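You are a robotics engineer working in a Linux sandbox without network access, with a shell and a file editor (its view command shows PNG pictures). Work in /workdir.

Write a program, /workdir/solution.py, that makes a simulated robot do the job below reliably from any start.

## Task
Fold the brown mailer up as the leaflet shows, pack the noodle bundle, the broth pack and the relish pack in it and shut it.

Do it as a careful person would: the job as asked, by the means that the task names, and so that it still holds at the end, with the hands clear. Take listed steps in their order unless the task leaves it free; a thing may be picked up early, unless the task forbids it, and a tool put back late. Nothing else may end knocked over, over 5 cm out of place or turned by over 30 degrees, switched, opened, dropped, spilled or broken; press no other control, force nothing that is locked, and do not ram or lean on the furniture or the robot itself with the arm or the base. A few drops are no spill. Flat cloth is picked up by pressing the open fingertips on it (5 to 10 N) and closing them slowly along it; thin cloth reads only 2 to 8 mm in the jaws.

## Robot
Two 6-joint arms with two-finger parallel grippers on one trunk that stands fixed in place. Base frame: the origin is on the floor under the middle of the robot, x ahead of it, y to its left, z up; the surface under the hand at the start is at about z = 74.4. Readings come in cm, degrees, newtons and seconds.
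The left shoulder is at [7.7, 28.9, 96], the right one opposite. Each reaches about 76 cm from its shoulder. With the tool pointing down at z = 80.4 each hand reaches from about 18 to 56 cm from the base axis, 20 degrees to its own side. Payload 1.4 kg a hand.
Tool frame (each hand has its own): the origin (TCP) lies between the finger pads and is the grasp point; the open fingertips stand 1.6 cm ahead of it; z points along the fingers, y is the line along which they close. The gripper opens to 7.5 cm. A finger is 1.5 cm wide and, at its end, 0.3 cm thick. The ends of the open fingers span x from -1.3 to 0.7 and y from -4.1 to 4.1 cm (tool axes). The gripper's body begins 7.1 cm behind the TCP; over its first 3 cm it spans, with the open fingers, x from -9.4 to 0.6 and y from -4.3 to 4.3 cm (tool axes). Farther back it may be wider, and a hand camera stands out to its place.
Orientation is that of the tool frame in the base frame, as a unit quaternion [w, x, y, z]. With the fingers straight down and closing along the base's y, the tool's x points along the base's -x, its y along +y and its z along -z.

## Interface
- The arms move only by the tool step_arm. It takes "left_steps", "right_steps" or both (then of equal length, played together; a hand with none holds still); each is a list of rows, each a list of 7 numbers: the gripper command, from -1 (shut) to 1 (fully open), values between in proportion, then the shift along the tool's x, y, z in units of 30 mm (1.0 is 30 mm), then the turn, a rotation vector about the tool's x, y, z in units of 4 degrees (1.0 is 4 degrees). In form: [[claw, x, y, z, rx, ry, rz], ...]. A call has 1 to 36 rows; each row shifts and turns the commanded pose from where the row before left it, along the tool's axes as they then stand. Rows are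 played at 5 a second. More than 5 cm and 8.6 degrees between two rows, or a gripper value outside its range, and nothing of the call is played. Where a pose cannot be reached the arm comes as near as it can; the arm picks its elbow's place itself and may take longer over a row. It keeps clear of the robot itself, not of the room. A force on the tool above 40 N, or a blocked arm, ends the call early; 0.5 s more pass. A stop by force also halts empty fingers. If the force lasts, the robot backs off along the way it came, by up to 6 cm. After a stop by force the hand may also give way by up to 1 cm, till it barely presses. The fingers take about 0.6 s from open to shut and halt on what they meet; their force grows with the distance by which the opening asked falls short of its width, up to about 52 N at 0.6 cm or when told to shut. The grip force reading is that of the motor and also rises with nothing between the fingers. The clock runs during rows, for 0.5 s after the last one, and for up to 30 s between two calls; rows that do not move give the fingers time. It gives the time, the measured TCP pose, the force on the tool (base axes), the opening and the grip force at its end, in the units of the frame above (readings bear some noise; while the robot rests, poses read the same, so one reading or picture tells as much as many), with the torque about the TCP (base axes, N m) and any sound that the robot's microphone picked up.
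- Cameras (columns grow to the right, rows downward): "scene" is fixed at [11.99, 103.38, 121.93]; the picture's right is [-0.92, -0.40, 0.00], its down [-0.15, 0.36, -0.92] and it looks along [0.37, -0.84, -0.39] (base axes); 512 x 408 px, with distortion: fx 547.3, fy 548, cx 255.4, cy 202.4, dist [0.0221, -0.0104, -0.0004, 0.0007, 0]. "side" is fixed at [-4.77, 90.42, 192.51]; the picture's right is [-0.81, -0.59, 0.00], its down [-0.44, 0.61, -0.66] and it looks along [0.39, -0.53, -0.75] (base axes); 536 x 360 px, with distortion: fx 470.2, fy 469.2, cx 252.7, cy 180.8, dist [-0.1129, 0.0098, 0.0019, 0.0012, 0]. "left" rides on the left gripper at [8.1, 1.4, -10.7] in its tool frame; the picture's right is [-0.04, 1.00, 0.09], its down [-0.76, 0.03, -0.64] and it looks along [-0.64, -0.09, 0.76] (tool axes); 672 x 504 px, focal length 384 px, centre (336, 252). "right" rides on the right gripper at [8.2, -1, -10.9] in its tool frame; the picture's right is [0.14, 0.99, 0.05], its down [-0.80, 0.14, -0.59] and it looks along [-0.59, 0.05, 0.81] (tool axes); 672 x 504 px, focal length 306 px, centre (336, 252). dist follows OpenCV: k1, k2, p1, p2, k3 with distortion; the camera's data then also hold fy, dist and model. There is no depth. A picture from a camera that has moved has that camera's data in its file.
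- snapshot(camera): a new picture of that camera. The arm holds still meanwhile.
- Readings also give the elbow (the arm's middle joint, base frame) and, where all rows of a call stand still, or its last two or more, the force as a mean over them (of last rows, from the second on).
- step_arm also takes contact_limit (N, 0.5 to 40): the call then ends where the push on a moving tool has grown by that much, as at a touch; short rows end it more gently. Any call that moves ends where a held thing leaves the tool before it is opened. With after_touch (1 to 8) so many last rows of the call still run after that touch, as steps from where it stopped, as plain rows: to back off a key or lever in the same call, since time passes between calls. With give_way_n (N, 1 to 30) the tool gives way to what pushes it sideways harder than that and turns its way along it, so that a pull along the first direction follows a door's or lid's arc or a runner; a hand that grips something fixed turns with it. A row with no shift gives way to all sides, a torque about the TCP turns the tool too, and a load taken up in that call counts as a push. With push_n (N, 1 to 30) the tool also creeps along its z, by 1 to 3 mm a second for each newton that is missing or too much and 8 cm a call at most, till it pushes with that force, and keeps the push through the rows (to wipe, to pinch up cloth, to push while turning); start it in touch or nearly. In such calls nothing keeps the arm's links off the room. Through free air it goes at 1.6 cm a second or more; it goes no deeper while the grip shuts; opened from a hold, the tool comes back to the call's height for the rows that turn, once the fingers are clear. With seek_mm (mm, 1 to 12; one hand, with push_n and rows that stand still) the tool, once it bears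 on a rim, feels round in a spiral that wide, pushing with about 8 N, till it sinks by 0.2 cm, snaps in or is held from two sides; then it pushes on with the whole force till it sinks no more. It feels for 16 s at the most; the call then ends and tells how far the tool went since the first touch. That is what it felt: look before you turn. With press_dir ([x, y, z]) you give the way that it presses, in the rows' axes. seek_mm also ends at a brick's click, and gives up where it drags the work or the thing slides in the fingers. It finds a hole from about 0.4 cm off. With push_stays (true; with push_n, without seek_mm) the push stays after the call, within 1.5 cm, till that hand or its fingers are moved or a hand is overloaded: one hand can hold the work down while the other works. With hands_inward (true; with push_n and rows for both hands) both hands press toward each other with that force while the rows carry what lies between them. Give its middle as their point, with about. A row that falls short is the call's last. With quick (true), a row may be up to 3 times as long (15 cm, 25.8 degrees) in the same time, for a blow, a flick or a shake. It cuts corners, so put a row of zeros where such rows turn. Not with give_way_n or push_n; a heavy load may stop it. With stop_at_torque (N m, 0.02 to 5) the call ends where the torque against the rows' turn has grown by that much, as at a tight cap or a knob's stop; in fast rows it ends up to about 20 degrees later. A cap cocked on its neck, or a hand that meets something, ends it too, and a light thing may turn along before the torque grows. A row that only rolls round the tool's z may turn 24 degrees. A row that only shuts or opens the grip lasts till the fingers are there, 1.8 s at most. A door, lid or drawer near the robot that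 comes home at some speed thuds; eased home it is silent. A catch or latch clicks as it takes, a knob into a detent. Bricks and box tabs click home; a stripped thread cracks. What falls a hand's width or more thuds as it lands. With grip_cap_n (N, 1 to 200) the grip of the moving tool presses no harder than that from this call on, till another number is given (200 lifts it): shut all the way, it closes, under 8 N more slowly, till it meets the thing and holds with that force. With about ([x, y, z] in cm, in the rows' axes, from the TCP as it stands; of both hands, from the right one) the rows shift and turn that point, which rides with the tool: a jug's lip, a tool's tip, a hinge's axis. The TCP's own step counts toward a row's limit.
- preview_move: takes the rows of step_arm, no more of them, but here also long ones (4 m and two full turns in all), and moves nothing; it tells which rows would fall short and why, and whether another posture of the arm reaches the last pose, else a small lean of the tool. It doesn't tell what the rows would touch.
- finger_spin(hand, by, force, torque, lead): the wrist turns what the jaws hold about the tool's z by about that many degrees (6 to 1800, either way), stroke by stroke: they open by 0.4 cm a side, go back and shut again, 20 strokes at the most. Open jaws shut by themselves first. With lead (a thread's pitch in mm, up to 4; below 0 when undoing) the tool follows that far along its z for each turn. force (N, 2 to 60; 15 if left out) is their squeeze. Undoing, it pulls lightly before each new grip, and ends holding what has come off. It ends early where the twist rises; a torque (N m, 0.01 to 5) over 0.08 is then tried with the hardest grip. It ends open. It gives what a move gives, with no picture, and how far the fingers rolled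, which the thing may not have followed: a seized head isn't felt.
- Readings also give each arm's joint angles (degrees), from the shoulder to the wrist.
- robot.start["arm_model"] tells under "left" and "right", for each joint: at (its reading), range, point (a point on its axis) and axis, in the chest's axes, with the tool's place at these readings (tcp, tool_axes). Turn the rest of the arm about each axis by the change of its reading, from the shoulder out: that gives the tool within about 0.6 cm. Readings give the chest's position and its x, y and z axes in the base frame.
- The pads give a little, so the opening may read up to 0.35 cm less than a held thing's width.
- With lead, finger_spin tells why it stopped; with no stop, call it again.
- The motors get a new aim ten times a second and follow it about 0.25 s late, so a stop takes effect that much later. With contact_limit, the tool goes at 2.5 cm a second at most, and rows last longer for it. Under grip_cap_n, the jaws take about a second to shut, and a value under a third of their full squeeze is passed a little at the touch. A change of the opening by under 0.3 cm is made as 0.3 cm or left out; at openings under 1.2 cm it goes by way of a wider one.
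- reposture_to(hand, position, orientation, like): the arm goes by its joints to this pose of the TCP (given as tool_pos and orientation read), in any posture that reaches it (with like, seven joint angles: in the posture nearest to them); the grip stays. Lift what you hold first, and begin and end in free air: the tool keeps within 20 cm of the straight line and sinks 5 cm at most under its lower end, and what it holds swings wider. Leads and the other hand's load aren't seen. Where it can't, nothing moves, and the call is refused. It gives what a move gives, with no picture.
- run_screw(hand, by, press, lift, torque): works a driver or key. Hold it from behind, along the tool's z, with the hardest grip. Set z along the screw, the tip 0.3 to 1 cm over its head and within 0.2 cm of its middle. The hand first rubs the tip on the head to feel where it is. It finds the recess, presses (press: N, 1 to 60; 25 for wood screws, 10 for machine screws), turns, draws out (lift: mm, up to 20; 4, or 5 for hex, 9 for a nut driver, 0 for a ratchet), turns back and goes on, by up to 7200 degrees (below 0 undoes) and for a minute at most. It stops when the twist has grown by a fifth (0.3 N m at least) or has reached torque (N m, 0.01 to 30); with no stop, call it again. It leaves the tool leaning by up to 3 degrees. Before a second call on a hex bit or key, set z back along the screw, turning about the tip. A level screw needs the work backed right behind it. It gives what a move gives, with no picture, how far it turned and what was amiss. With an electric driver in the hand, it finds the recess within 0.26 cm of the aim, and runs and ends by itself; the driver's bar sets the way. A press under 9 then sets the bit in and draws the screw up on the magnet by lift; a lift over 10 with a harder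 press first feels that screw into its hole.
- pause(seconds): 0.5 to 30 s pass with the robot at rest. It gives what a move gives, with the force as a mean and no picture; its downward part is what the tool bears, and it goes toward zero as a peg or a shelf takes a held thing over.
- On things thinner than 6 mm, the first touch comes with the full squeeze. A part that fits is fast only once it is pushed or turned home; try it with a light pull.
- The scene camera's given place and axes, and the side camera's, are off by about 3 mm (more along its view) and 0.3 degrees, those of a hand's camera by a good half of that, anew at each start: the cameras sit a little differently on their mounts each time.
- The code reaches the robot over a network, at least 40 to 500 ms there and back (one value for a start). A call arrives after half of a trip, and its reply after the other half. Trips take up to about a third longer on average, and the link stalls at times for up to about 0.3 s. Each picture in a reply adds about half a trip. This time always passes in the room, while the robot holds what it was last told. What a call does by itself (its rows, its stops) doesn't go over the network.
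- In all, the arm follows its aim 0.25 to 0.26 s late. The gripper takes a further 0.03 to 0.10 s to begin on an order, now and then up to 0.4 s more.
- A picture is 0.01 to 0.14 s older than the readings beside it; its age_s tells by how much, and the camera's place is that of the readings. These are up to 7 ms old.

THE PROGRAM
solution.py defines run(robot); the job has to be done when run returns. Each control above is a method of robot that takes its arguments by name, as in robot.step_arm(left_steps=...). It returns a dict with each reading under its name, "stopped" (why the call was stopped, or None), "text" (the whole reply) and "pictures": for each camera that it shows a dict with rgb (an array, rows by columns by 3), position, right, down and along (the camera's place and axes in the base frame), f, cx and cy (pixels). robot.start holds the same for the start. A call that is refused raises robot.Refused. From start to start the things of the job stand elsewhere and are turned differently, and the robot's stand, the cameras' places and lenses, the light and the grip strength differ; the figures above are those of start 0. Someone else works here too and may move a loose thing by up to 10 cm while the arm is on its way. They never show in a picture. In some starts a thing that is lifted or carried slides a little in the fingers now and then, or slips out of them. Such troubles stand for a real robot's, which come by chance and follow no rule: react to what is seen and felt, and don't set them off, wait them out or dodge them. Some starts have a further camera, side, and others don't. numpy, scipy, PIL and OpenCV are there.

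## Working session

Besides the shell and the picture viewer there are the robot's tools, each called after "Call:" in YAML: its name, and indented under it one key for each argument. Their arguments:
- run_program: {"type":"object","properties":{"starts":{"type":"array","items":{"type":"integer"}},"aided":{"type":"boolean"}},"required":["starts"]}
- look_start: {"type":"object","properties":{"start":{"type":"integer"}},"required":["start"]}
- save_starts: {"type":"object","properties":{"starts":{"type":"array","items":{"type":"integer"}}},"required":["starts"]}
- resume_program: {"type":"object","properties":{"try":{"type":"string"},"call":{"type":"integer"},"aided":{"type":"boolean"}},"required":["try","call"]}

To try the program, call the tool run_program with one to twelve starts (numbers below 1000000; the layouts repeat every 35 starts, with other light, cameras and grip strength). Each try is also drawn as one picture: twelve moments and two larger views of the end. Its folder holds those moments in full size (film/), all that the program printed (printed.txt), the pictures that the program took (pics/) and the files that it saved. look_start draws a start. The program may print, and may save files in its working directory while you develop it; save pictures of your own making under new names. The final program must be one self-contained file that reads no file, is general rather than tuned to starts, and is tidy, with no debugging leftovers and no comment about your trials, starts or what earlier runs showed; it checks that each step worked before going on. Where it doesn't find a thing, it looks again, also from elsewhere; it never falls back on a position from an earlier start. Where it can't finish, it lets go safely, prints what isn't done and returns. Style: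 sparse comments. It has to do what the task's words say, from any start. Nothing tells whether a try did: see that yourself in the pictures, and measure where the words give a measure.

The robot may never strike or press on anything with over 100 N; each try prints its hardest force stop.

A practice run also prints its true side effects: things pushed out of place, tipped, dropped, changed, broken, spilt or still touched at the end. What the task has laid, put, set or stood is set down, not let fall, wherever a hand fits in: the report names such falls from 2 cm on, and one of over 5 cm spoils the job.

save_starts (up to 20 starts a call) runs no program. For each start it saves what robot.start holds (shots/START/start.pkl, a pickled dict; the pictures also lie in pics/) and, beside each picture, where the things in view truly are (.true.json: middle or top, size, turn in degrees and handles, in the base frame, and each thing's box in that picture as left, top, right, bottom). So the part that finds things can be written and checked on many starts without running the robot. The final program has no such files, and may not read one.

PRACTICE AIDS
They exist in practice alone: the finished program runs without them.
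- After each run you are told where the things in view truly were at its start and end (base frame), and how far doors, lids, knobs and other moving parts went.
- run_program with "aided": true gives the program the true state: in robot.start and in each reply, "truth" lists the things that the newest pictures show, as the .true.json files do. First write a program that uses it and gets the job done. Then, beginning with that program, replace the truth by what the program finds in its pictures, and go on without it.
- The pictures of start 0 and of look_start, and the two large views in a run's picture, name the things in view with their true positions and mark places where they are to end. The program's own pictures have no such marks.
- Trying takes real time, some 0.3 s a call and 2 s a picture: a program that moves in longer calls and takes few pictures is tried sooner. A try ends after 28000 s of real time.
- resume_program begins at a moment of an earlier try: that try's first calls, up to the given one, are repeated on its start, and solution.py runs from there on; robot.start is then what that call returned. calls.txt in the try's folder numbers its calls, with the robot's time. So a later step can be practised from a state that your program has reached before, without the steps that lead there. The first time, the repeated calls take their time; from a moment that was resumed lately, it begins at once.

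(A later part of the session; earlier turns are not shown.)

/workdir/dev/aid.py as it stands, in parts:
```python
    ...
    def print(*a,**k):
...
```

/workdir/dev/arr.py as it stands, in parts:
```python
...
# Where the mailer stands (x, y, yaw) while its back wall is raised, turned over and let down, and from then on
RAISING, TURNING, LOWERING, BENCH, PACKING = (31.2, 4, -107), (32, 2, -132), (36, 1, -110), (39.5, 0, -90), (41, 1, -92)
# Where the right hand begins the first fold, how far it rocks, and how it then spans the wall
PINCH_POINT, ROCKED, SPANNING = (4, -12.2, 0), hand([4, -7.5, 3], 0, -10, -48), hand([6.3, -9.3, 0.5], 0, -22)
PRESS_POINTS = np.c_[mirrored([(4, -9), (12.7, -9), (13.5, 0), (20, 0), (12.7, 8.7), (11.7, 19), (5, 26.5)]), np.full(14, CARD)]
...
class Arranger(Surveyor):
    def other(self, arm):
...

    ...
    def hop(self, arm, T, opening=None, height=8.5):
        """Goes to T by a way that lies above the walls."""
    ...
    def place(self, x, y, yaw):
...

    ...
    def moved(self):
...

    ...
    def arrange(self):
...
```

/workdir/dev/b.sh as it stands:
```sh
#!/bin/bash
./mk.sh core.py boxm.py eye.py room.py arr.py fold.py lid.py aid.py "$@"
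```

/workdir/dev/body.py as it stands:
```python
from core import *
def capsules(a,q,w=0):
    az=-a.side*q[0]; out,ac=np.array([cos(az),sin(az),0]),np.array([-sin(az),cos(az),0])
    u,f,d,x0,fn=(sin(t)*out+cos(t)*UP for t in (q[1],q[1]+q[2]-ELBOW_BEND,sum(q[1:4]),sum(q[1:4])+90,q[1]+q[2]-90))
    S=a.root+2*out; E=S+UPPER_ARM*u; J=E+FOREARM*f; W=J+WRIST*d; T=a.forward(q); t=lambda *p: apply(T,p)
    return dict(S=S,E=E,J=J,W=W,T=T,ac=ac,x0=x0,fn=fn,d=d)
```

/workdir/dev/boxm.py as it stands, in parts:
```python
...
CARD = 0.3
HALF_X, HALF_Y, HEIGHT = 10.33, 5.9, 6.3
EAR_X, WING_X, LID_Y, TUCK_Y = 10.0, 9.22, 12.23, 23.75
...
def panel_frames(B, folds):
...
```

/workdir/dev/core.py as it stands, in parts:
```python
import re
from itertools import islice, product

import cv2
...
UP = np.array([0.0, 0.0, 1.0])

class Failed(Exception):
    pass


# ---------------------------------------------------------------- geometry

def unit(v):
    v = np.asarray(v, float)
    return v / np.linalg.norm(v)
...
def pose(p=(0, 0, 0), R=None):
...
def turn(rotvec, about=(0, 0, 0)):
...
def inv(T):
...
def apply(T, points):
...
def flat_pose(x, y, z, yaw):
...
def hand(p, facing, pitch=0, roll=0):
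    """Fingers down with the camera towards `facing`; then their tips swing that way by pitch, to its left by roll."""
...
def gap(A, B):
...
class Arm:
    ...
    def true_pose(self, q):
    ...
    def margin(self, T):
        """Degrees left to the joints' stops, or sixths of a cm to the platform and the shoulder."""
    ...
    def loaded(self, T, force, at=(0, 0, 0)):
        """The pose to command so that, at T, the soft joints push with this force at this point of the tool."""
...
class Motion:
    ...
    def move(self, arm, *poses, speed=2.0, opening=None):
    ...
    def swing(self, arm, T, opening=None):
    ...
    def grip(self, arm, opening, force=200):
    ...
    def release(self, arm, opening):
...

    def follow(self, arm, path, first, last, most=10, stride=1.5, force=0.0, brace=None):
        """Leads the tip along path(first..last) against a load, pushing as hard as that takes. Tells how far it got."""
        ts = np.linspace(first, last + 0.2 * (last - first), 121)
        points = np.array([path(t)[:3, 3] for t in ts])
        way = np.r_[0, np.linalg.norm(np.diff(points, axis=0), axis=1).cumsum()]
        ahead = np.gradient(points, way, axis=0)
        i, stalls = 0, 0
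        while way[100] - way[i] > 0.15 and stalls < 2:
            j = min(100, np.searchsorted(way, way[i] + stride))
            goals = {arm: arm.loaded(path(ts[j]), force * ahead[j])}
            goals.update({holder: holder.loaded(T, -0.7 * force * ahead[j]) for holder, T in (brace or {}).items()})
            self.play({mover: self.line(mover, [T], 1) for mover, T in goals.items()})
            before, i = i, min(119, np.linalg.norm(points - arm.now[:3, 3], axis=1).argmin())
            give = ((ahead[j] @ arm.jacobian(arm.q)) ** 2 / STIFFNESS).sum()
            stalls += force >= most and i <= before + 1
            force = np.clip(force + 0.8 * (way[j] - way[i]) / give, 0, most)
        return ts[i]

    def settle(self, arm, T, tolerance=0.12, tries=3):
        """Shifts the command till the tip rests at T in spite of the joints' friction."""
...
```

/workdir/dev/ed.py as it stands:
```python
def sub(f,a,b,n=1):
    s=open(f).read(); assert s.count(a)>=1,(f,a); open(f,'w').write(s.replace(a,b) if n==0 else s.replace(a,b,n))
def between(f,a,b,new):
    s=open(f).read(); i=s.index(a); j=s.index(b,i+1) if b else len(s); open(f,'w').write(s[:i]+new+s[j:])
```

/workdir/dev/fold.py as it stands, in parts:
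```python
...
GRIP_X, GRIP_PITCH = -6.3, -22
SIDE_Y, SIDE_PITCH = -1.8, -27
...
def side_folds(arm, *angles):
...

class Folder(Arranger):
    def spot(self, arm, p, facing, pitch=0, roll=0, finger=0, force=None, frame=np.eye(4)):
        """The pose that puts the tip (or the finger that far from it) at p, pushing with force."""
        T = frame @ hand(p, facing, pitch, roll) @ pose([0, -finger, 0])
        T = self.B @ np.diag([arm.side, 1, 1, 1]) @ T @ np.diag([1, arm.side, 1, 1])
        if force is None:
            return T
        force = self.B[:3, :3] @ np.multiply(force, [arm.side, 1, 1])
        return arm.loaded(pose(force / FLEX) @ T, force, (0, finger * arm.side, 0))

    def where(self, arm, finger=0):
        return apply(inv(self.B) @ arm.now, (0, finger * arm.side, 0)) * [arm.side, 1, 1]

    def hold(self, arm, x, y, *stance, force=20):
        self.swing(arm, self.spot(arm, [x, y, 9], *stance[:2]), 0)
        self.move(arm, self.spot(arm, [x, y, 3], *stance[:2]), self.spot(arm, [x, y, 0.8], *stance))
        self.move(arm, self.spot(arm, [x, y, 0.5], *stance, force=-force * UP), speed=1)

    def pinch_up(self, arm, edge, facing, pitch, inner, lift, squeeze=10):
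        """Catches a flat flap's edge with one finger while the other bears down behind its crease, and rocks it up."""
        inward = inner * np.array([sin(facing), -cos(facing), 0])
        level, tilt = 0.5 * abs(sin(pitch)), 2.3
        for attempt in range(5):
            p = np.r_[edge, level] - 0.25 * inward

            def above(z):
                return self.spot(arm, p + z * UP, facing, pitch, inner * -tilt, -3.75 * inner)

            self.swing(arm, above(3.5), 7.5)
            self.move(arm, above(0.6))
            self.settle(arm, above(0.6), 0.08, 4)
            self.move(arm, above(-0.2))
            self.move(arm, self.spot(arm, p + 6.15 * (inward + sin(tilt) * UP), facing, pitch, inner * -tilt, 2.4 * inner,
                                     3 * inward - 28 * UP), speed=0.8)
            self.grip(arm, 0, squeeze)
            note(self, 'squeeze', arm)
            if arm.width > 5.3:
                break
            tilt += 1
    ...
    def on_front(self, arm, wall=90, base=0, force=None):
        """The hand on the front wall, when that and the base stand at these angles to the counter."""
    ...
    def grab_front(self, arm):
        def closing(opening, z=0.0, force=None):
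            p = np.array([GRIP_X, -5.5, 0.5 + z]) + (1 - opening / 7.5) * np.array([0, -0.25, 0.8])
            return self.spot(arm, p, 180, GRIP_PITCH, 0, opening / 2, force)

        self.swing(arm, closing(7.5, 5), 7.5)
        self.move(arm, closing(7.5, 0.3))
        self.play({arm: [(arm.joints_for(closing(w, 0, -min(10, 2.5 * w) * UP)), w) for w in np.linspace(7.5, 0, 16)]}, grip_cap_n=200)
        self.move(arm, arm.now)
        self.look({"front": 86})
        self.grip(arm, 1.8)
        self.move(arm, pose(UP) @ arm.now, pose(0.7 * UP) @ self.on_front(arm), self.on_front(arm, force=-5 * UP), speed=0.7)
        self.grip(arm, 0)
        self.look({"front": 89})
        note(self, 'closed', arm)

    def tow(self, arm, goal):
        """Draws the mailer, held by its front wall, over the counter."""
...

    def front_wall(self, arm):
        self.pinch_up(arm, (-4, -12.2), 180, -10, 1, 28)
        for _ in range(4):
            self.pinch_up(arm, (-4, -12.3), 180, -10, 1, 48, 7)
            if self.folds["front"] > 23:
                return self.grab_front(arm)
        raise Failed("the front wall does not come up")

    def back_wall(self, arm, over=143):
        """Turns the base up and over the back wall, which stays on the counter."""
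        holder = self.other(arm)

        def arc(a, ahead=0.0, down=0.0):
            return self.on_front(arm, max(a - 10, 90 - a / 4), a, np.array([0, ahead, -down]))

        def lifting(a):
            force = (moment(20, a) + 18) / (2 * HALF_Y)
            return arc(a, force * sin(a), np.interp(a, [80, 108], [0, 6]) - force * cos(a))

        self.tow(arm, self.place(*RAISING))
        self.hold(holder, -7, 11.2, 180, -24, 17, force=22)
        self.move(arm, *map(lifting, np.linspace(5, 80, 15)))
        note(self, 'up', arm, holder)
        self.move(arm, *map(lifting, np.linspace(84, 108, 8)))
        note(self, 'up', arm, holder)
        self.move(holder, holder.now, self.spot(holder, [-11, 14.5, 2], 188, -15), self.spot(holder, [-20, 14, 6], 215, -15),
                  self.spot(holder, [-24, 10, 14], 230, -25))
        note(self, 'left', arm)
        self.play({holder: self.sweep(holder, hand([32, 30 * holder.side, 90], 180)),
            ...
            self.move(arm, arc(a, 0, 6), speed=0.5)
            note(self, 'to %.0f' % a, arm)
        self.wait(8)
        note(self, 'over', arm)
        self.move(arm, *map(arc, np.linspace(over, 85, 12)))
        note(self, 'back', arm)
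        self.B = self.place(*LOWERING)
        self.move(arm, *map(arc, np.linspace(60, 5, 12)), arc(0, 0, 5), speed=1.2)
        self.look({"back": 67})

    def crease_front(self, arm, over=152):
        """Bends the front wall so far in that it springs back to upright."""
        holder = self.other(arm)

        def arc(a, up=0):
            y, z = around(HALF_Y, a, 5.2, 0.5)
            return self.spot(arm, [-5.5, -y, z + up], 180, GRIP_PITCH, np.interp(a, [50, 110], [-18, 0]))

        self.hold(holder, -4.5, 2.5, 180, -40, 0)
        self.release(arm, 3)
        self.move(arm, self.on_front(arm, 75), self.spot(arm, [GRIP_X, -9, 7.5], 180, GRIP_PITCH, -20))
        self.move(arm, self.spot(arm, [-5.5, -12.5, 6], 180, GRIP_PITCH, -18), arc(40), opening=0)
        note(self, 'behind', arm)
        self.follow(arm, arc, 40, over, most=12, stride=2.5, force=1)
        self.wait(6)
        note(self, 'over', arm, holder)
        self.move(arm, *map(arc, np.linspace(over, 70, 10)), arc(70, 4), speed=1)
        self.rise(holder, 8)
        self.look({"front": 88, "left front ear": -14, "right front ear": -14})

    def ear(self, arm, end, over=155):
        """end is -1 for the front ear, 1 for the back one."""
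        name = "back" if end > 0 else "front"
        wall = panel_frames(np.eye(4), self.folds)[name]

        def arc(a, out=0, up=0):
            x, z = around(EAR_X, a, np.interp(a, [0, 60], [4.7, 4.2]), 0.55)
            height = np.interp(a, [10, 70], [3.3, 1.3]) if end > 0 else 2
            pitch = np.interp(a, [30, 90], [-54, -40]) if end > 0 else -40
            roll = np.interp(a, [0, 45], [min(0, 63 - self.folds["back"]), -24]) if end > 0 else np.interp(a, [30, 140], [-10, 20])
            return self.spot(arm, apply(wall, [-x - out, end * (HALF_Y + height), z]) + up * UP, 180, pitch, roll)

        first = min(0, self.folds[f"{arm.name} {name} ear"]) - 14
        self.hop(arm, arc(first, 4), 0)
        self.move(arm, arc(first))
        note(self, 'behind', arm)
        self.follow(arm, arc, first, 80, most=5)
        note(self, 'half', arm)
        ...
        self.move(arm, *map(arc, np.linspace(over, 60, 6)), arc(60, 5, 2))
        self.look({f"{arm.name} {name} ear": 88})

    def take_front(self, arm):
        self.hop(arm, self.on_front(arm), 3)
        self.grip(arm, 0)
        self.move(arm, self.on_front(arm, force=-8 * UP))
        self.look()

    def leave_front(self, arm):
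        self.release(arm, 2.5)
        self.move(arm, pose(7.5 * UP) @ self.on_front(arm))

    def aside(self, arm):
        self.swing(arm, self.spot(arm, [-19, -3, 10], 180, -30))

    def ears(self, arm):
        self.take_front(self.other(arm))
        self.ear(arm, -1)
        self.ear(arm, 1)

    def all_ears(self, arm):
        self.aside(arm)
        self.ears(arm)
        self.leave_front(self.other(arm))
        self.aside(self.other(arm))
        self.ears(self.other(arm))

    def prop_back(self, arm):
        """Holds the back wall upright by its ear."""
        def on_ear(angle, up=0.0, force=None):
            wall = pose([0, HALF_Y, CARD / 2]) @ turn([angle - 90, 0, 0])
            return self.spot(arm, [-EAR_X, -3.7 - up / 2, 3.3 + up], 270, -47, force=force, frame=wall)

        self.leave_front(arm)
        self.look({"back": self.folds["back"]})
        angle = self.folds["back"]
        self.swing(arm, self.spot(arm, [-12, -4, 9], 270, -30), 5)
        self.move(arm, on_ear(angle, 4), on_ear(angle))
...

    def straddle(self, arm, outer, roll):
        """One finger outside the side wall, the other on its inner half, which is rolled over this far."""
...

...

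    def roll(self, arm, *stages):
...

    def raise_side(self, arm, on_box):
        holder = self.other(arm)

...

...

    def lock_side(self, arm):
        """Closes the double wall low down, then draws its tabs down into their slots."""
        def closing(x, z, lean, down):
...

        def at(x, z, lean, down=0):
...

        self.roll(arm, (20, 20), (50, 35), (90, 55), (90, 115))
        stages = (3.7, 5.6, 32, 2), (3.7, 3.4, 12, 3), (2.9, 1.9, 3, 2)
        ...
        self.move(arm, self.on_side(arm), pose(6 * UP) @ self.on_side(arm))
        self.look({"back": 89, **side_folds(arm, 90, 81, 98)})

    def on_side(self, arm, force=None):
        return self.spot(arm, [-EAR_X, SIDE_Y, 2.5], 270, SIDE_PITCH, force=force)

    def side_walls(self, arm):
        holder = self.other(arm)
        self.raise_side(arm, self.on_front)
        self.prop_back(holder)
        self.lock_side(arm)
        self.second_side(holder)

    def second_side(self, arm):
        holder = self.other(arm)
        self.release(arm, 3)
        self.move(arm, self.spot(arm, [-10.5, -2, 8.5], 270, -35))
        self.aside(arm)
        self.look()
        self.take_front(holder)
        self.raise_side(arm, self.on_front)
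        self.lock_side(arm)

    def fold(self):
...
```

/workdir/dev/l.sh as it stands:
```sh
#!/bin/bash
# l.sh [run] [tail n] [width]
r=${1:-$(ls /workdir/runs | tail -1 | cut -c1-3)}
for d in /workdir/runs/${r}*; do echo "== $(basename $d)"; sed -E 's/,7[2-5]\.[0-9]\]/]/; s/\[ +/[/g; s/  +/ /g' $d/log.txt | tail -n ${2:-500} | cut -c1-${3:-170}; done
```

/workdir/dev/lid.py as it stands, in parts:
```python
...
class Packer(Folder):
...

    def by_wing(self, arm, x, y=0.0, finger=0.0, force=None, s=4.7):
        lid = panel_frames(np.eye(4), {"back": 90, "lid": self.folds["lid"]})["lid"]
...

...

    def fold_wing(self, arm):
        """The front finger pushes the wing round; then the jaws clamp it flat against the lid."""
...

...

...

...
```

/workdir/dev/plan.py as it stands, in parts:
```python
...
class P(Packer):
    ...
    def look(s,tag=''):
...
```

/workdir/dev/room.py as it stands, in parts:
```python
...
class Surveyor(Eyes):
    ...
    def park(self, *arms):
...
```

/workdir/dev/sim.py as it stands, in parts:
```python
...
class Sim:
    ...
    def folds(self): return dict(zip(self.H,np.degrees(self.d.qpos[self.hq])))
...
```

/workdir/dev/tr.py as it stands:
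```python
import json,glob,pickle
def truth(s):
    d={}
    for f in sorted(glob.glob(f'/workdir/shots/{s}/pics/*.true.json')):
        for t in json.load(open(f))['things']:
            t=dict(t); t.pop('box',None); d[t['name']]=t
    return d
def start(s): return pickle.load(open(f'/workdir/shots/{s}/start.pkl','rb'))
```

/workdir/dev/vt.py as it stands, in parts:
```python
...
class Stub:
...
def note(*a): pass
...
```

View /tmp/a.png

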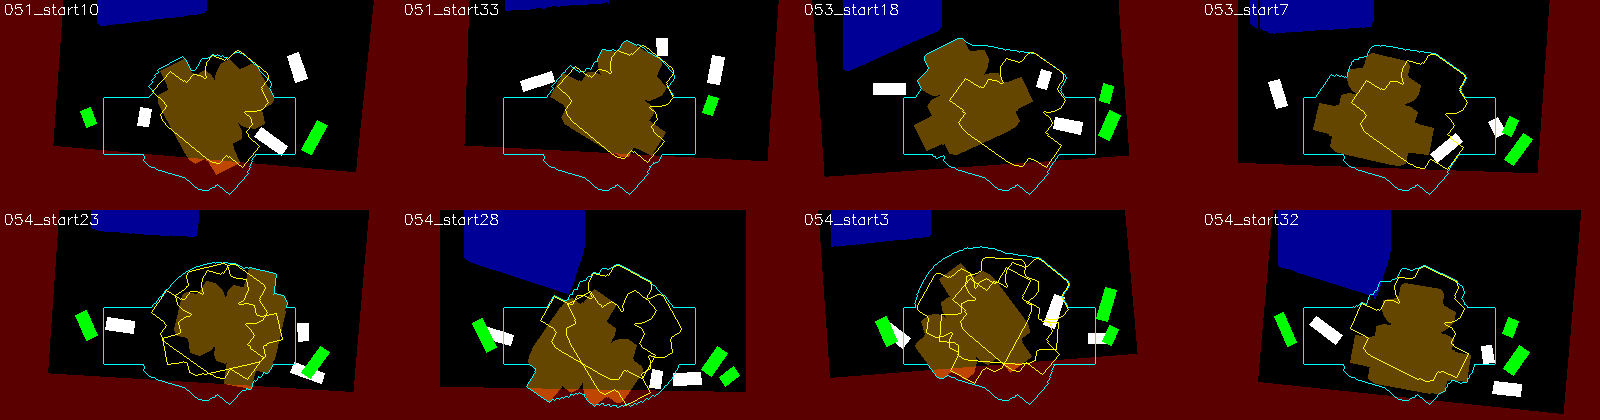

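```bash
cd /workdir/dev && python3 - <<'EOF'
from ed import *
sub('arr.py','hand([6.3, -9.3, 0.5], 0, -22)','hand([6.3, -9.3, 0.5], 0, -16)')
sub('fold.py','''            return self.spot(arm, p, 180, GRIP_PITCH, 0, opening / 2, force)

        self.swing(arm, closing(7.5, 5), 7.5)''','''            return self.spot(arm, p, 180, pitch, 0, opening / 2, force)

        for pitch in range(GRIP_PITCH, -5, 4):
            if arm.margin(closing(7.5)) > 16:
                break
        self.swing(arm, closing(7.5, 5), 7.5)''')
EOF
./b.sh t3.py; cat > e2.py <<'EOF'
from vt import *
m=Packer(Stub(start(0))); 
for b in (36.3,-3.5,-116),(36.7,-3.5,-120),(38,-3.5,-120),(35,-4,-115):
    m.B=flat_pose(b[0],b[1],74.3,b[2]); a=m.right
    print(b,[round(a.margin(m.spot(a,[GRIP_X,-5.5,.5],180,p,0,3.75))) for p in range(-22,0,4)])
EOF
./py e2.py; ./l.sh 056 400 150 | sed -n '/start3$/,/start32/p' | sed -n '/take_front/,$p' | tail -n +22 | head -120
```

```text
(36.3, -3.5, -116) [6, 8, 10, 12, 15, 18]
(36.7, -3.5, -120) [3, 5, 7, 10, 13, 17]
(38, -3.5, -120) [11, 13, 15, 18, 21, 24]
(35, -4, -115) [0, 1, 3, 5, 9, 11]
roll t728 box[40.9,0.6]-90/0 LFe87 LBe86 Lo44 Lt17 Li1 |l [-18.9 -2.2 5.7] F[0 0 -2] w4.56/0
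*raise_side e(-0.1,-0.1,-0) t728 box[40.9,0.6]-90/0
*prop_back e(-0.0,-0.1,0) t735 box[40.9,0.6]-90/0 F87
ear held t746 box[41.0,0.7]-90/0 RBe90 |r [10. 3.5 4.9] F[1 0 1] w0.20/58
*prop_back e(0.0,-0.2,0) t748 box[41.3,0.9]-91/0 B89 RBe88
roll t753 box[41.3,0.9]-91/0 LBe87 Lo60 |l [-16.2 -2. 6.8] F[-1 1 1]
roll t756 box[39.5,-0.7]-81/0 LFe90 LBe90 RBe99 Lo90 Lt28 Li5 |l [-10.6 1.3 5.8] F[-1 0 -1]
roll t758 box[40.0,-1.4]-82/0 Lt75 Li9 Lw-4 |l [-10.3 1.6 5.8] F[-3 -3 6]
closing t762 box[41.2,-1.0]-89/0 RBe94 Lo89 Lt98 Li62 Lw16 |l [-10.2 1.4 4.2] F[-6 0 6] w3.03/9
 !! 765 stopped in row 3 (left hand): the held thing left the tool; the commanded pose is now the measured one
shut t769 box[41.0,-0.5]-89/0 Lt96 Li66 Lw3 |l [-9.4 0.4 3.1] F[-2 -1 7] w1.97/58
rocked t770 box[41.0,-0.1]-89/0 RBe92 Lt79 Li91 |l [-9.7 0.4 3.2] F[6 1 3] w1.63/58
rocked t773 box[41.0,-0.2]-90/0 Lo90 Lt74 Li107 B87 |l [-9.8 0.2 3.3] F[-5 0 6] w0.88/58
 !! 776 heard: click, click
down t776 box[41.0,-0.3]-89/0 Lt81 Li100 |l [-10.1 -0.1 1.6] F[3 1 7] w1.02/6
*lock_side e(0.2,0.3,-0) t781 box[43.2,1.0]-101/1 RBe80 Lo90 Li98
*second_side e(0.1,0.1,0) t794 box[44.9,0.6]-103/0 B89
*take_front e(-0.2,0.0,-0) t806 box[45.0,0.5]-103/0 F89
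under t818 box[45.1,0.7]-103/13 F91 |r [22.3 -1.5 0.6] F[1 0 1]
roll t824 box[45.2,0.7]-103/1 RBe86 Ro55 Rt7 Ri6 |r [17.1 -1.7 6.8] F[2 1 -1]
roll t827 box[45.2,0.8]-103/0 F90 RFe90 RBe90 Ro90 Rt40 Ri12 |r [9.8 -1.7 5.5] F[4 0 1]
roll t830 box[45.2,0.8]-103/0 RFe88 RBe85 Ro45 Rt18 Ri1 |r [19. -1.6 5.8] F[-1 0 0] w4.93/0
*raise_side e(-0.1,0.1,0) t830 box[45.2,0.8]-103/0
roll t834 box[45.2,0.8]-103/0 RBe86 Ro59 |r [16.3 -1.7 7. ] F[1 0 0]
roll t837 box[45.2,0.8]-103/0 RFe90 RBe90 Ro90 Rt47 Ri10 |r [9.5 -1.9 5.6] F[3 -1 1]
roll t840 box[45.3,0.8]-103/0 Rt99 |r [8.6 -1.7 4.5] F[1 0 1] w4.59/0
closing t844 box[45.3,0.8]-103/0 Ri56 |r [8.9 -1.5 2.4] F[0 -1 2]
shut t849 box[45.3,0.8]-103/0 Ro89 Rt94 Ri68 |r [9.1 -1.5 2.2] F[4 -2 7] w2.24/55
rocked t851 box[45.4,0.7]-104/1 Rt74 Ri99 |r [9.6 -1.4 2.2] F[-5 0 8] w1.56/56
rocked t854 box[45.6,0.9]-102/1 Ro90 Rt75 Ri105 |r [9.8 -1.5 2.5] F[7 1 4] w0.95/51
 !! 858 heard: click, click
down t858 box[45.5,1.0]-103/0 F89 Rt81 Ri99 |r [10. -1.9 0.6] F[-2 1 9] w0.88/30
*lock_side e(0.0,0.2,-0) t863 box[45.5,1.0]-103/0 Ro90 Ri98
*tow e(0.1,0.1,-0) t871 box[41.8,1.1]-92/2 F88
*noodle False [53.2 -44. ] -15 [50.8, -43.4] 163.0 0 0.81
picked t898 box[41.7,1.2]-91/0 F89 lid-1 |r [45. 12.4 0.8] F[-1 0 0] w3.94/9
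down t910 box[41.8,1.2]-91/0 |r [0.4 0.2 1.2] F[1 -1 0] w3.94/9
*pack e(-0.1,0.0,-0) t917 box[41.7,1.2]-92/0
*broth False [40.5 45. ] 24 [40.3, 44.9] 23.0 0 0.98
picked t934 box[41.7,1.2]-92/0 |l [-43.7 -2.5 0.5] F[0 0 2] w4.59/8
down t945 box[41.7,1.2]-92/0 |l [-0.1 -0. 2.6] F[0 0 1] w4.59/9
*pack e(-0.1,-0.0,0) t952 box[41.7,1.2]-92/0
*relish False [38.8 -44.1] -18 [38.0, -43.9] -25.0 0 0.95
picked t972 box[41.7,1.2]-92/0 |r [45.4 -1.8 0.6] F[1 0 0] w4.32/7
down t983 box[41.7,1.2]-92/0 |r [-0.1 0.3 4.3] F[-1 0 0] w4.32/7
*pack e(-0.1,-0.0,0) t989 box[41.7,1.2]-92/0
*take_lid e(-0.1,0.1,-0) t998 box[41.7,1.3]-92/0 lid0
pressing t1006 box[41.5,1.2]-91/0 Lw28 Rw1 B90 |l [-12.5 6.8 11.4] F[-2 4 2]
pressing t1009 box[41.6,1.3]-91/0 Lw104 |l [-8.3 5.2 11.5] F[-2 0 1]
pressing t1011 box[41.7,1.3]-92/0 Lw138 |l [-6.1 4.6 11.4] F[-2 1 0]
pressing t1014 box[41.6,1.4]-92/0 lid-0 Lw172 |l [-6.3 5.9 11.5] F[-1 -2 2]
clamped t1021 box[41.6,1.4]-92/0 |l [-6.4 5.9 11.3] F[0 -3 7] w0.65/18
*leave_lid e(-0.2,0.1,0) dLw-222 dRw27 t1026 box[41.6,1.4]-92/0
pressing t1033 box[41.4,1.5]-93/0 Rw28 |r [12.4 7.1 11.5] F[2 4 0]
pressing t1035 box[41.4,1.5]-93/0 Rw103 |r [8.4 5.3 11.4] F[1 1 0]
pressing t1038 box[41.6,1.3]-92/0 Rw138 |r [6. 4.6 11.6] F[2 -1 1]
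pressing t1040 box[41.5,1.3]-92/0 Rw172 |r [6.2 5.9 11.5] F[0 -1 0]
clamped t1048 box[41.5,1.3]-92/0 |r [6.3 5.9 11.4] F[1 2 7] w0.65/17
*leave_lid e(-0.1,0.0,-1) dLw7 t1053 box[41.5,1.3]-92/0 Lw104
*leave_lid e(-0.1,0.1,-0) t1060 box[41.5,1.4]-92/0 Rw104
*fold_tuck e(0.5,0.6,0) OVERRIDE t1074 box[41.6,1.4]-92/4 lid-2 tuck85
stage t1084 box[41.6,1.4]-92/3 B89 lid-3 |l [-3. 4.9 15.8] F[0 2 1]
left t1091 box[42.8,1.6]-94/0 B90 lid1 tuck50 |l [-3. 3.4 16. ] F[0 1 0]
stage t1094 box[42.8,1.6]-94/0 lid0 tuck56 |l [-3.3 3.6 13.6] F[-1 -4 3]
stage t1096 box[43.3,1.4]-89/0 lid2 tuck53 |l [-3.1 3. 13.8] F[1 -1 3] w5.44/4
astride t1097 box[43.3,1.4]-89/0 |l [-3. 3. 13.8] F[2 1 1]
lid t1100 box[43.1,2.0]-88/0 B91 lid33 tuck56 |l [-3.1 -0.2 11.1] F[1 1 3]
lid t1102 box[43.0,2.3]-88/0 lid55 |l [-3.1 -1.8 8.5] F[0 0 3]
lid t1104 box[43.2,2.1]-89/0 F91 lid58 tuck58 |l [-3.1 -1.9 8.8] F[-1 -2 7]
FAILED the left hand cannot reach [40. 5.9 78. ] [43. 51. 152. -91. 94. -79.] t1104 box[43.2,2.1]-89/0
== 056_start32
```

```bash
cd /workdir/dev && cp fold.py fold_v9.py && cp lid.py lid_v9.py && python3 - <<'EOF'
from ed import *
sub('core.py','''import re
from itertools''','''import re
from contextlib import suppress
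from itertools''')
sub('core.py','''class Failed(Exception):
    pass
''','''class Failed(Exception):
    pass


def require(condition, trouble):
    if not condition:
        raise Failed(trouble)
''')
between('core.py','    def follow(self','        ts = np.linspace','''    def follow(self, arm, path, first, last, most=10, stride=1.5, force=0.0):
        """Leads the tip along path(first..last) against a load, pushing as hard as that takes."""
''')
between('core.py','            goals = {arm: arm.loaded(path','            before, i = i,','''            self.move(arm, arm.loaded(path(ts[j]), force * ahead[j]), speed=1)
''')
sub('core.py','        return ts[i]\n','')

sub('fold.py','''class Folder(Arranger):
''','''class Folder(Arranger):
    front_hand = None

''')
sub('fold.py','''            self.swing(arm, above(3.5), 7.5)
''','''            self.swing(arm, above(3.5), 7.5)
            self.confirm()
''')
sub('fold.py','''    def hold(self, arm, x, y''','''    def confirm(self):
        require(not self.moved(), "the mailer keeps moving")

    def astray(self, place, *tolerances):
        return np.greater(gap(self.B, self.place(*place)), tolerances).any()

    def hold(self, arm, x, y''')
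sub('fold.py','''        self.swing(arm, closing(7.5, 5), 7.5)
''','''        self.swing(arm, closing(7.5, 5), 7.5)
        self.confirm()
''')
sub('fold.py','''        self.grip(arm, 0)
        self.look({"front": 89})
        note(self, 'closed', arm)
''','''
    def take_front(self, arm):
        if self.front_hand is arm:
            return
        self.leave_front()
        if self.folds["front"] < 75:
            self.grab_front(arm)
        else:
            self.hop(arm, pose(8 * UP) @ self.on_front(arm), 3)
            self.confirm()
            self.move(arm, self.on_front(arm))
        self.grip(arm, 0)
        self.move(arm, self.on_front(arm, force=-8 * UP))
        self.look({"front": 89})
        note(self, 'front taken', arm)
        require(0.08 < arm.width < 0.6, "the front wall is not in the jaws")
        self.front_hand = arm

    def leave_front(self):
        if arm := self.front_hand:
            self.front_hand = None
            self.release(arm, 2.5)
            self.move(arm, pose(7.5 * UP) @ self.on_front(arm))
            self.aside(arm)

    def aside(self, arm):
        self.swing(arm, self.spot(arm, [-19, -3, 12], 180, -30))

    def steady(self, arm):
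        """Takes the front wall and keeps the mailer on its place."""
        self.take_front(arm)
        if self.astray(BENCH, 3, 6):
            self.tow(arm, self.place(*BENCH))
            self.move(arm, self.on_front(arm, force=-8 * UP))
''')
between('fold.py','    def front_wall(self','    def back_wall','''    def front_wall(self, arm):
        self.arrange()
        for lift, squeeze in [(28, 10)] + [(48, 7)] * 4:
            self.pinch_up(arm, (-4, -12.25), 180, -10, 1, lift, squeeze)
            if self.folds["front"] > 23:
                return self.take_front(arm)
        raise Failed("the front wall does not come up")

''')
sub('fold.py','''        self.tow(arm, self.place(*RAISING))
''','''        self.take_front(arm)
        self.tow(arm, self.place(*RAISING))
''')
sub('fold.py','''        self.look({"back": 67})
''','''        self.look({"back": 67})
        require(self.folds["back"] > 50, "the back wall does not stay up")
''')
sub('fold.py','''        self.hold(holder, -4.5, 2.5, 180, -40, 0)
''','''        self.take_front(arm)
        self.tow(arm, self.place(*BENCH))
        self.hold(holder, -4.5, 2.5, 180, -40, 0)
        self.front_hand = None
''')
sub('fold.py','''        self.look({"front": 88, "left front ear": -14, "right front ear": -14})
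''','''        self.aside(arm)
        self.look({"front": 88, "left front ear": -14, "right front ear": -14})
        require(self.folds["front"] > 78, "the front wall does not stay upright")
''')
sub('fold.py','''        name = "back" if end > 0 else "front"
''','''        self.steady(self.other(arm))
        name = "back" if end > 0 else "front"
''')
between('fold.py','''        self.look({f"{arm.name} {name} ear": 88})''','    def straddle','''        self.look({f"{arm.name} {name} ear": 88})
        require(self.folds[f"{arm.name} {name} ear"] > 60, "an ear does not stay in")

    def by_wing(self, arm, x, y=0.0, finger=0.0, force=None, s=4.7, back=90):
        """The hand across the lid's side edge, x from the middle and s from the lid's crease."""
        lid = panel_frames(np.eye(4), {"back": 90, "lid": self.folds["lid"]})["lid"]
        return self.spot(arm, apply(lid, [-x, LID_Y + s, y]), 180, np.interp(x, [9, 14], [-68, -58]), 0, finger, force,
                         turn([back - 90, 0, 0], [0, HALF_Y, CARD / 2]))

    def take_lid(self, arm):
        """Grips the lid across its flat wing and holds it upright, and the back wall with it."""
        back = self.folds["back"]
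        self.swing(arm, self.by_wing(arm, 21, 5, s=7.5), 4)
        self.move(arm, self.by_wing(arm, 17, s=7.5, back=back))
        self.confirm()
        self.move(arm, self.by_wing(arm, 7.4, s=7.5, back=back))
        self.grip(arm, 0)
        note(self, 'lid held', arm)
        self.move(arm, *[self.by_wing(arm, 7.4, force=-6 * UP, s=7.5, back=a) for a in np.linspace(back, 90, 4)], speed=1)
        self.look({"back": 90, "lid": 0})
        require(0.08 < arm.width < 0.6, "the lid is not in the jaws")

''')
between('fold.py','    def raise_side','    def lock_side','''    def prong(self, arm, x, z):
        return self.spot(arm, [x, SIDE_Y, z], 270, SIDE_PITCH, 58)

    def raise_side(self, arm):
        """The other hand tips the mailer up, so that the fingers get under the flap."""
        holder = self.other(arm)
        self.steady(holder)
        self.hop(arm, self.prong(arm, -26, 4), 0)
        self.move(holder, self.B @ turn([-15, 0, 0], [0, HALF_Y, 0]) @ inv(self.B) @ self.on_front(holder))
        self.move(arm, self.prong(arm, -25.3, 0.6))
        self.settle(arm, self.prong(arm, -25.3, 0.6), 0.2)
        self.move(arm, self.prong(arm, -22, 0.6), speed=1)
        note(self, 'under', arm)
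        self.move(holder, self.on_front(holder, force=-6 * UP))
        self.move(arm, arm.true_pose(self.straddle(arm, 5, 40)[0]), speed=1)
        self.roll(arm, (5, 40), (45, 35), (90, 55), (20, 20))
        self.move(arm, self.prong(arm, -26, 6))
        self.look(side_folds(arm, 45, 15, 2))
        require(self.folds[arm.name + " outer"] > 30, "a side wall does not come up")

''')
sub('fold.py','''        self.roll(arm, (20, 20), (50, 35)''','''        self.hop(arm, self.prong(arm, -26, 6), 0)
        self.move(arm, arm.true_pose(self.straddle(arm, 20, 20)[0]))
        self.roll(arm, (20, 20), (50, 35)''')
between('fold.py','''        self.release(arm, 3)
        self.move(arm, self.on_side(arm)''',None,'''        self.look({"back": 89, **side_folds(arm, 90, 81, 98)})
        self.release(arm, 3.5)
        self.move(arm, at(-EAR_X, 2.5, 0), at(-EAR_X, 8.5, 0))

    def first_side(self, arm):
        """The back wall has to be held upright till its first ear is caught."""
        holder = self.other(arm)
        self.steady(holder)
        self.leave_front()
        self.look({"back": self.folds["back"]})
        self.take_lid(holder)
        self.lock_side(arm)
        self.release(holder, 3)
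        self.move(holder, self.by_wing(holder, 9, s=7.5), self.by_wing(holder, 17, s=7.5), self.by_wing(holder, 26, 5, s=7.5))
        self.look()

    def second_side(self, arm):
        self.steady(self.other(arm))
        self.lock_side(arm)
        self.park(arm)
''')
between('lid.py','    def by_wing','    def fold_wing','')
EOF
WD=250 ./d.sh "steady(R) raise_side(L) raise_side(R) first_side(R) second_side(L)" "box=(40,0,74.4,-90),folds={**E,'back':70}" | cut -c1-190
```

```text
run t1 box[40.0,0.0]-90/0 F87 B69 LFe86 RFe86 LBe86 RBe86
moved t4 box[40.0,0.0]-90/0
take_front t8 box[40.3,-0.1]-91/0 F90 B68 R:front
front taken t8 box[40.3,-0.1]-91/0 |r [ 6.6 -6.2 0.5] F[0 0 6] w0.27/0
under t16 box[40.4,0.1,76.1]-91/15 B66 |l [-22.2 -1.7 0.6] F[0 0 0] L:left inner R:front
roll t20 box[40.4,-0.2]-91/0 B68 LFe88 Lo55 Lt6 Li5 |l [-17.2 -1.9 6.4] F[-1 0 0] L:left inner L:left inner__ R:front
roll t22 box[40.5,-0.3]-91/0 LFe90 LBe95 Lo90 Lt34 Li17 |l [-9.5 -1.9 5.9] F[-3 0 2] L:left inner R:front
roll t24 box[40.5,-0.3]-91/0 LFe87 LBe87 Lo50 Lt14 Li4 |l [-19. -2.4 5.4] F[0 0 0] L:left inner R:front
raise_side t26 box[40.5,-0.3]-91/0 R:front
moved t36 box[40.3,-11.0]-69/0 F87 LFe86 LBe86 Lo56 Lt16 Li5 L:left inner L:left inner_ R:front
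FAILED the mailer keeps moving
```

```bash
cd /workdir/dev && python3 - <<'EOF'
from ed import *
sub('fold.py','self.spot(arm, [-19, -3, 12], 180, -30))','self.spot(arm, [-19, -8, 14], 180, -30))')
sub('fold.py','''        self.move(arm, self.prong(arm, -26, 6))
''','''        self.move(arm, self.prong(arm, -24, 6), self.prong(arm, -24, 14))
        self.aside(arm)
''')
sub('fold.py','self.hop(arm, self.prong(arm, -26, 6), 0)','self.hop(arm, self.prong(arm, -24, 6), 0, 14)')
EOF
WD=250 ./d.sh "steady(R) raise_side(L) raise_side(R) first_side(R) second_side(L)" "box=(40,0,74.4,-90),folds={**E,'back':70}" | cut -c1-190 | tail -n +9
```

```text
raise_side t30 box[40.5,-0.3]-91/0 R:front
moved t37 box[40.5,-0.3]-91/0 F87 LFe87 LBe86 Lo49 R:front
take_front t41 box[40.8,-0.7]-91/0 F90 Lo48 L(stalk):left inner L:front
front taken t41 box[40.8,-0.7]-91/0 |l [-7.2 -6.3 0.6] F[0 0 7] w0.27/0
under t49 box[41.0,-1.4,76.0]-91/14 B66 Lo49 Ro1 Rt1 |r [22.2 -1.7 0.5] F[0 0 0] L(stalk):left inner L:front R:right inner__
roll t54 box[41.2,-0.9]-90/0 B68 RFe88 Ro57 Rt7 Ri5 |r [16.9 -2.4 6.4] F[1 0 0] L(stalk):left inner L:front R:right inner R:right inner__ R:table
roll t56 box[41.3,-0.9]-89/0 RFe90 RBe96 Ro90 Rt37 Ri18 |r [ 9.1 -2.4 5.9] F[3 0 2] L:front R:right inner
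roll t58 box[41.2,-0.9]-90/0 RFe87 RBe87 Ro50 Rt16 Ri5 |r [18.5 -2.7 5.4] F[0 0 0] L:front R:right inner
raise_side t64 box[41.2,-0.9]-90/0 L:front
first_side t70 box[41.2,-0.9]-90/0 F87 RFe87 RBe86 Ro49 L:front
FAILED the left hand cannot reach [52.5 16.1 87.2] [  0.  78.  13. 106.  30. -90.]
```

```bash
cd /workdir/dev && ./b.sh t3.py && cat > e2.py <<'EOF'
from vt import *
m=Packer(Stub(start(0))); a=m.right
for b in (41,1,-90),(39.5,0,-90),(37,0,-90),(35,0,-90),(37,0,-98):
    m.B=flat_pose(b[0],b[1],74.3,b[2])
    for s in 4.7,7.5:
        print(b,s,[[round(a.margin(m.by_wing(a,x,s=s,back=k))) for x in (16.5,12,7.4)] for k in (62,70,90)], round(a.margin(m.by_wing(a,21,5,s=s))),[round(m.left.margin(T)) for T in (m.prong(m.left,-26,4),m.prong(m.left,-22,.6),m.spot(m.left,[-9.2,SIDE_Y,1.5],270,SIDE_PITCH,-14),m.left.true_pose(m.straddle(m.left,90,55)[0]),m.on_front(m.left))])
EOF
./py e2.py
```

```text
(41, 1, -90) 4.7 [[-27, -16, 12], [-2, 12, 19], [30, 27, 23]] 19 [27, 29, 40, 30, 58]
(41, 1, -90) 7.5 [[-33, -23, -6], [-19, 3, 19], [30, 27, 23]] 19 [27, 29, 40, 30, 58]
(39.5, 0, -90) 4.7 [[-25, -13, 16], [1, 14, 19], [29, 27, 22]] 15 [27, 30, 31, 26, 56]
(39.5, 0, -90) 7.5 [[-32, -21, 4], [-8, 6, 19], [29, 27, 22]] 15 [27, 30, 31, 26, 56]
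(37, 0, -90) 4.7 [[-10, 4, 17], [8, 21, 19], [29, 27, 23]] 14 [16, 17, 16, 14, 50]
(37, 0, -90) 7.5 [[-26, -7, 17], [1, 14, 19], [29, 27, 23]] 14 [16, 17, 16, 14, 50]
(35, 0, -90) 4.7 [[-2, 10, 17], [13, 25, 19], [29, 27, 23]] 13 [4, 5, 4, 2, 39]
(35, 0, -90) 7.5 [[-11, 2, 17], [6, 19, 19], [29, 27, 23]] 13 [4, 5, 4, 2, 39]
(37, 0, -98) 4.7 [[13, 23, 18], [27, 24, 20], [31, 29, 27]] 28 [26, 27, 23, 28, 52]
(37, 0, -98) 7.5 [[6, 21, 18], [21, 24, 20], [31, 29, 27]] 28 [26, 27, 23, 28, 52]
```

```bash
cd /workdir/dev && python3 - <<'EOF'
from ed import *
sub('arr.py','''RAISING, TURNING, LOWERING, BENCH, PACKING = (31.2, 4, -107), (32, 2, -132), (36, 1, -110), (39.5, 0, -90), (41, 1, -92)''','''RAISING, TURNING, LOWERING = (31.2, 4, -107), (32, 2, -132), (36, 1, -110)
BENCH, PROPPING, PACKING = (39.5, 0, -90), (37.5, 0, -101), (41, 1, -92)''')
sub('fold.py','''        self.steady(holder)
        self.leave_front()
''','''        self.take_front(holder)
        self.tow(holder, self.place(*PROPPING))
        self.leave_front()
''')
sub('fold.py','''        self.move(arm, self.prong(arm, -24, 6), self.prong(arm, -24, 14))
        self.aside(arm)
''','''        self.move(arm, self.prong(arm, -25, 7))
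''')
sub('fold.py','self.hop(arm, self.prong(arm, -24, 6), 0, 14)','self.swing(arm, self.prong(arm, -25, 7), 0)')
EOF
WD=250 ./d.sh "steady(R) raise_side(L) first_side(L) raise_side(R) second_side(R)" "box=(40,0,74.4,-90),folds={**E,'back':67}" | cut -c1-190 | tail -n +9
```

```text
raise_side t26 box[40.5,-0.2]-91/0 R:front
tow t29 box[37.7,0.1]-101/0 R:front
first_side t35 box[37.7,0.1]-101/0 F87 LFe86 LBe86 Lo49 R:front
moved t38 box[37.7,0.1]-101/0
lid held t41 box[37.9,0.1]-101/0 B63 lid1 |r [ 7.5 12. 12.4] F[0 0 0] w0.28/0 R:lid R:right wing
take_lid t44 box[37.9,0.1]-102/0 B85 lid5 R:lid R:right wing
roll t48 box[37.9,0.1]-102/0 Lo59 Lt16 Li5 |l [-16.3 -2. 6.5] F[0 0 0] L:left inner R:lid R:right wing
roll t50 box[37.9,0.1]-102/0 LFe90 LBe90 Lo90 Lt36 Li16 |l [-9.2 -1.8 6.1] F[-2 -1 2] L:left inner R:lid R:right wing
roll t52 box[37.9,0.1]-102/0 Lt80 Li29 |l [-8.7 -1.7 4.5] F[-1 0 4] L:left inner L:left outer R:lid R:right wing
closing t56 box[37.9,0.1]-102/0 Lo89 Lt91 Li64 |l [-9.1 -1.5 2.2] F[0 0 3] L:left inner L:left outer R:lid R:right wing
shut t60 box[37.8,0.2]-102/0 Lt73 Li105 |l [-10. -1.3 2. ] F[2 0 2] w1.01/0 L:left inner L:left outer R:lid R:right wing
down t63 box[37.8,0.1]-102/0 Lo90 |l [-10.1 -1.9 0.5] F[-1 2 7] w1.10/0 L:left inner L:left outer R:lid R:right wing
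shut t67 box[37.7,0.2]-103/0 Li106 |l [-10. -1.7 1.3] F[3 0 1] w0.98/0 L:left inner L:left outer R:lid R:right wing
down t70 box[37.8,0.2]-102/0 |l [-10. -2.3 0.4] F[-1 1 7] w1.06/0 L:left inner L:left inner__ L:left outer R:lid R:right wing
shut t75 box[37.6,0.2]-103/0 |l [-10. -1.6 1.3] F[3 1 0] w0.97/0 L:left inner L:left inner__ L:left outer R:lid R:right wing
down t77 box[37.7,0.2]-102/0 Lt86 Li94 |l [-10.1 -2.2 0.4] F[0 1 7] w0.95/0 L:left inner L:left inner__ L:left outer R:lid R:right wing
FAILED a side wall's tabs did not click home
```

```bash
cd /workdir/dev && python3 - <<'EOF'
from ed import *
sub('fold.py','''        self.move(arm, *[self.by_wing(arm, 7.4, force=-6 * UP, s=7.5, back=a) for a in np.linspace(back, 90, 4)], speed=1)''',
'''        self.move(arm, *[self.by_wing(arm, 7.4, force=(0, (back - a) / 11, -6), s=7.5, back=a) for a in np.linspace(back, 90, 4)], speed=1)''')
EOF
grep -n "click" sim.py | head; WD=250 ./d.sh "tf(R) tw(R,*PROPPING) release(R,3) rise(R) aside(R) take_lid(R)" "box=(38,0,74.4,-100),folds={**E,'back':67}" | cut -c1-190 | tail -n 3
```

```text
moved t20 box[38.0,0.0]-101/0 F87 B64 R:front
lid held t23 box[38.2,0.1]-102/0 B63 lid1 |r [ 7.6 11.9 12.5] F[0 0 0] w0.28/0 R:lid R:right wing
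take_lid t26 box[38.1,0.1]-102/0 B89 R:lid R:right wing
```

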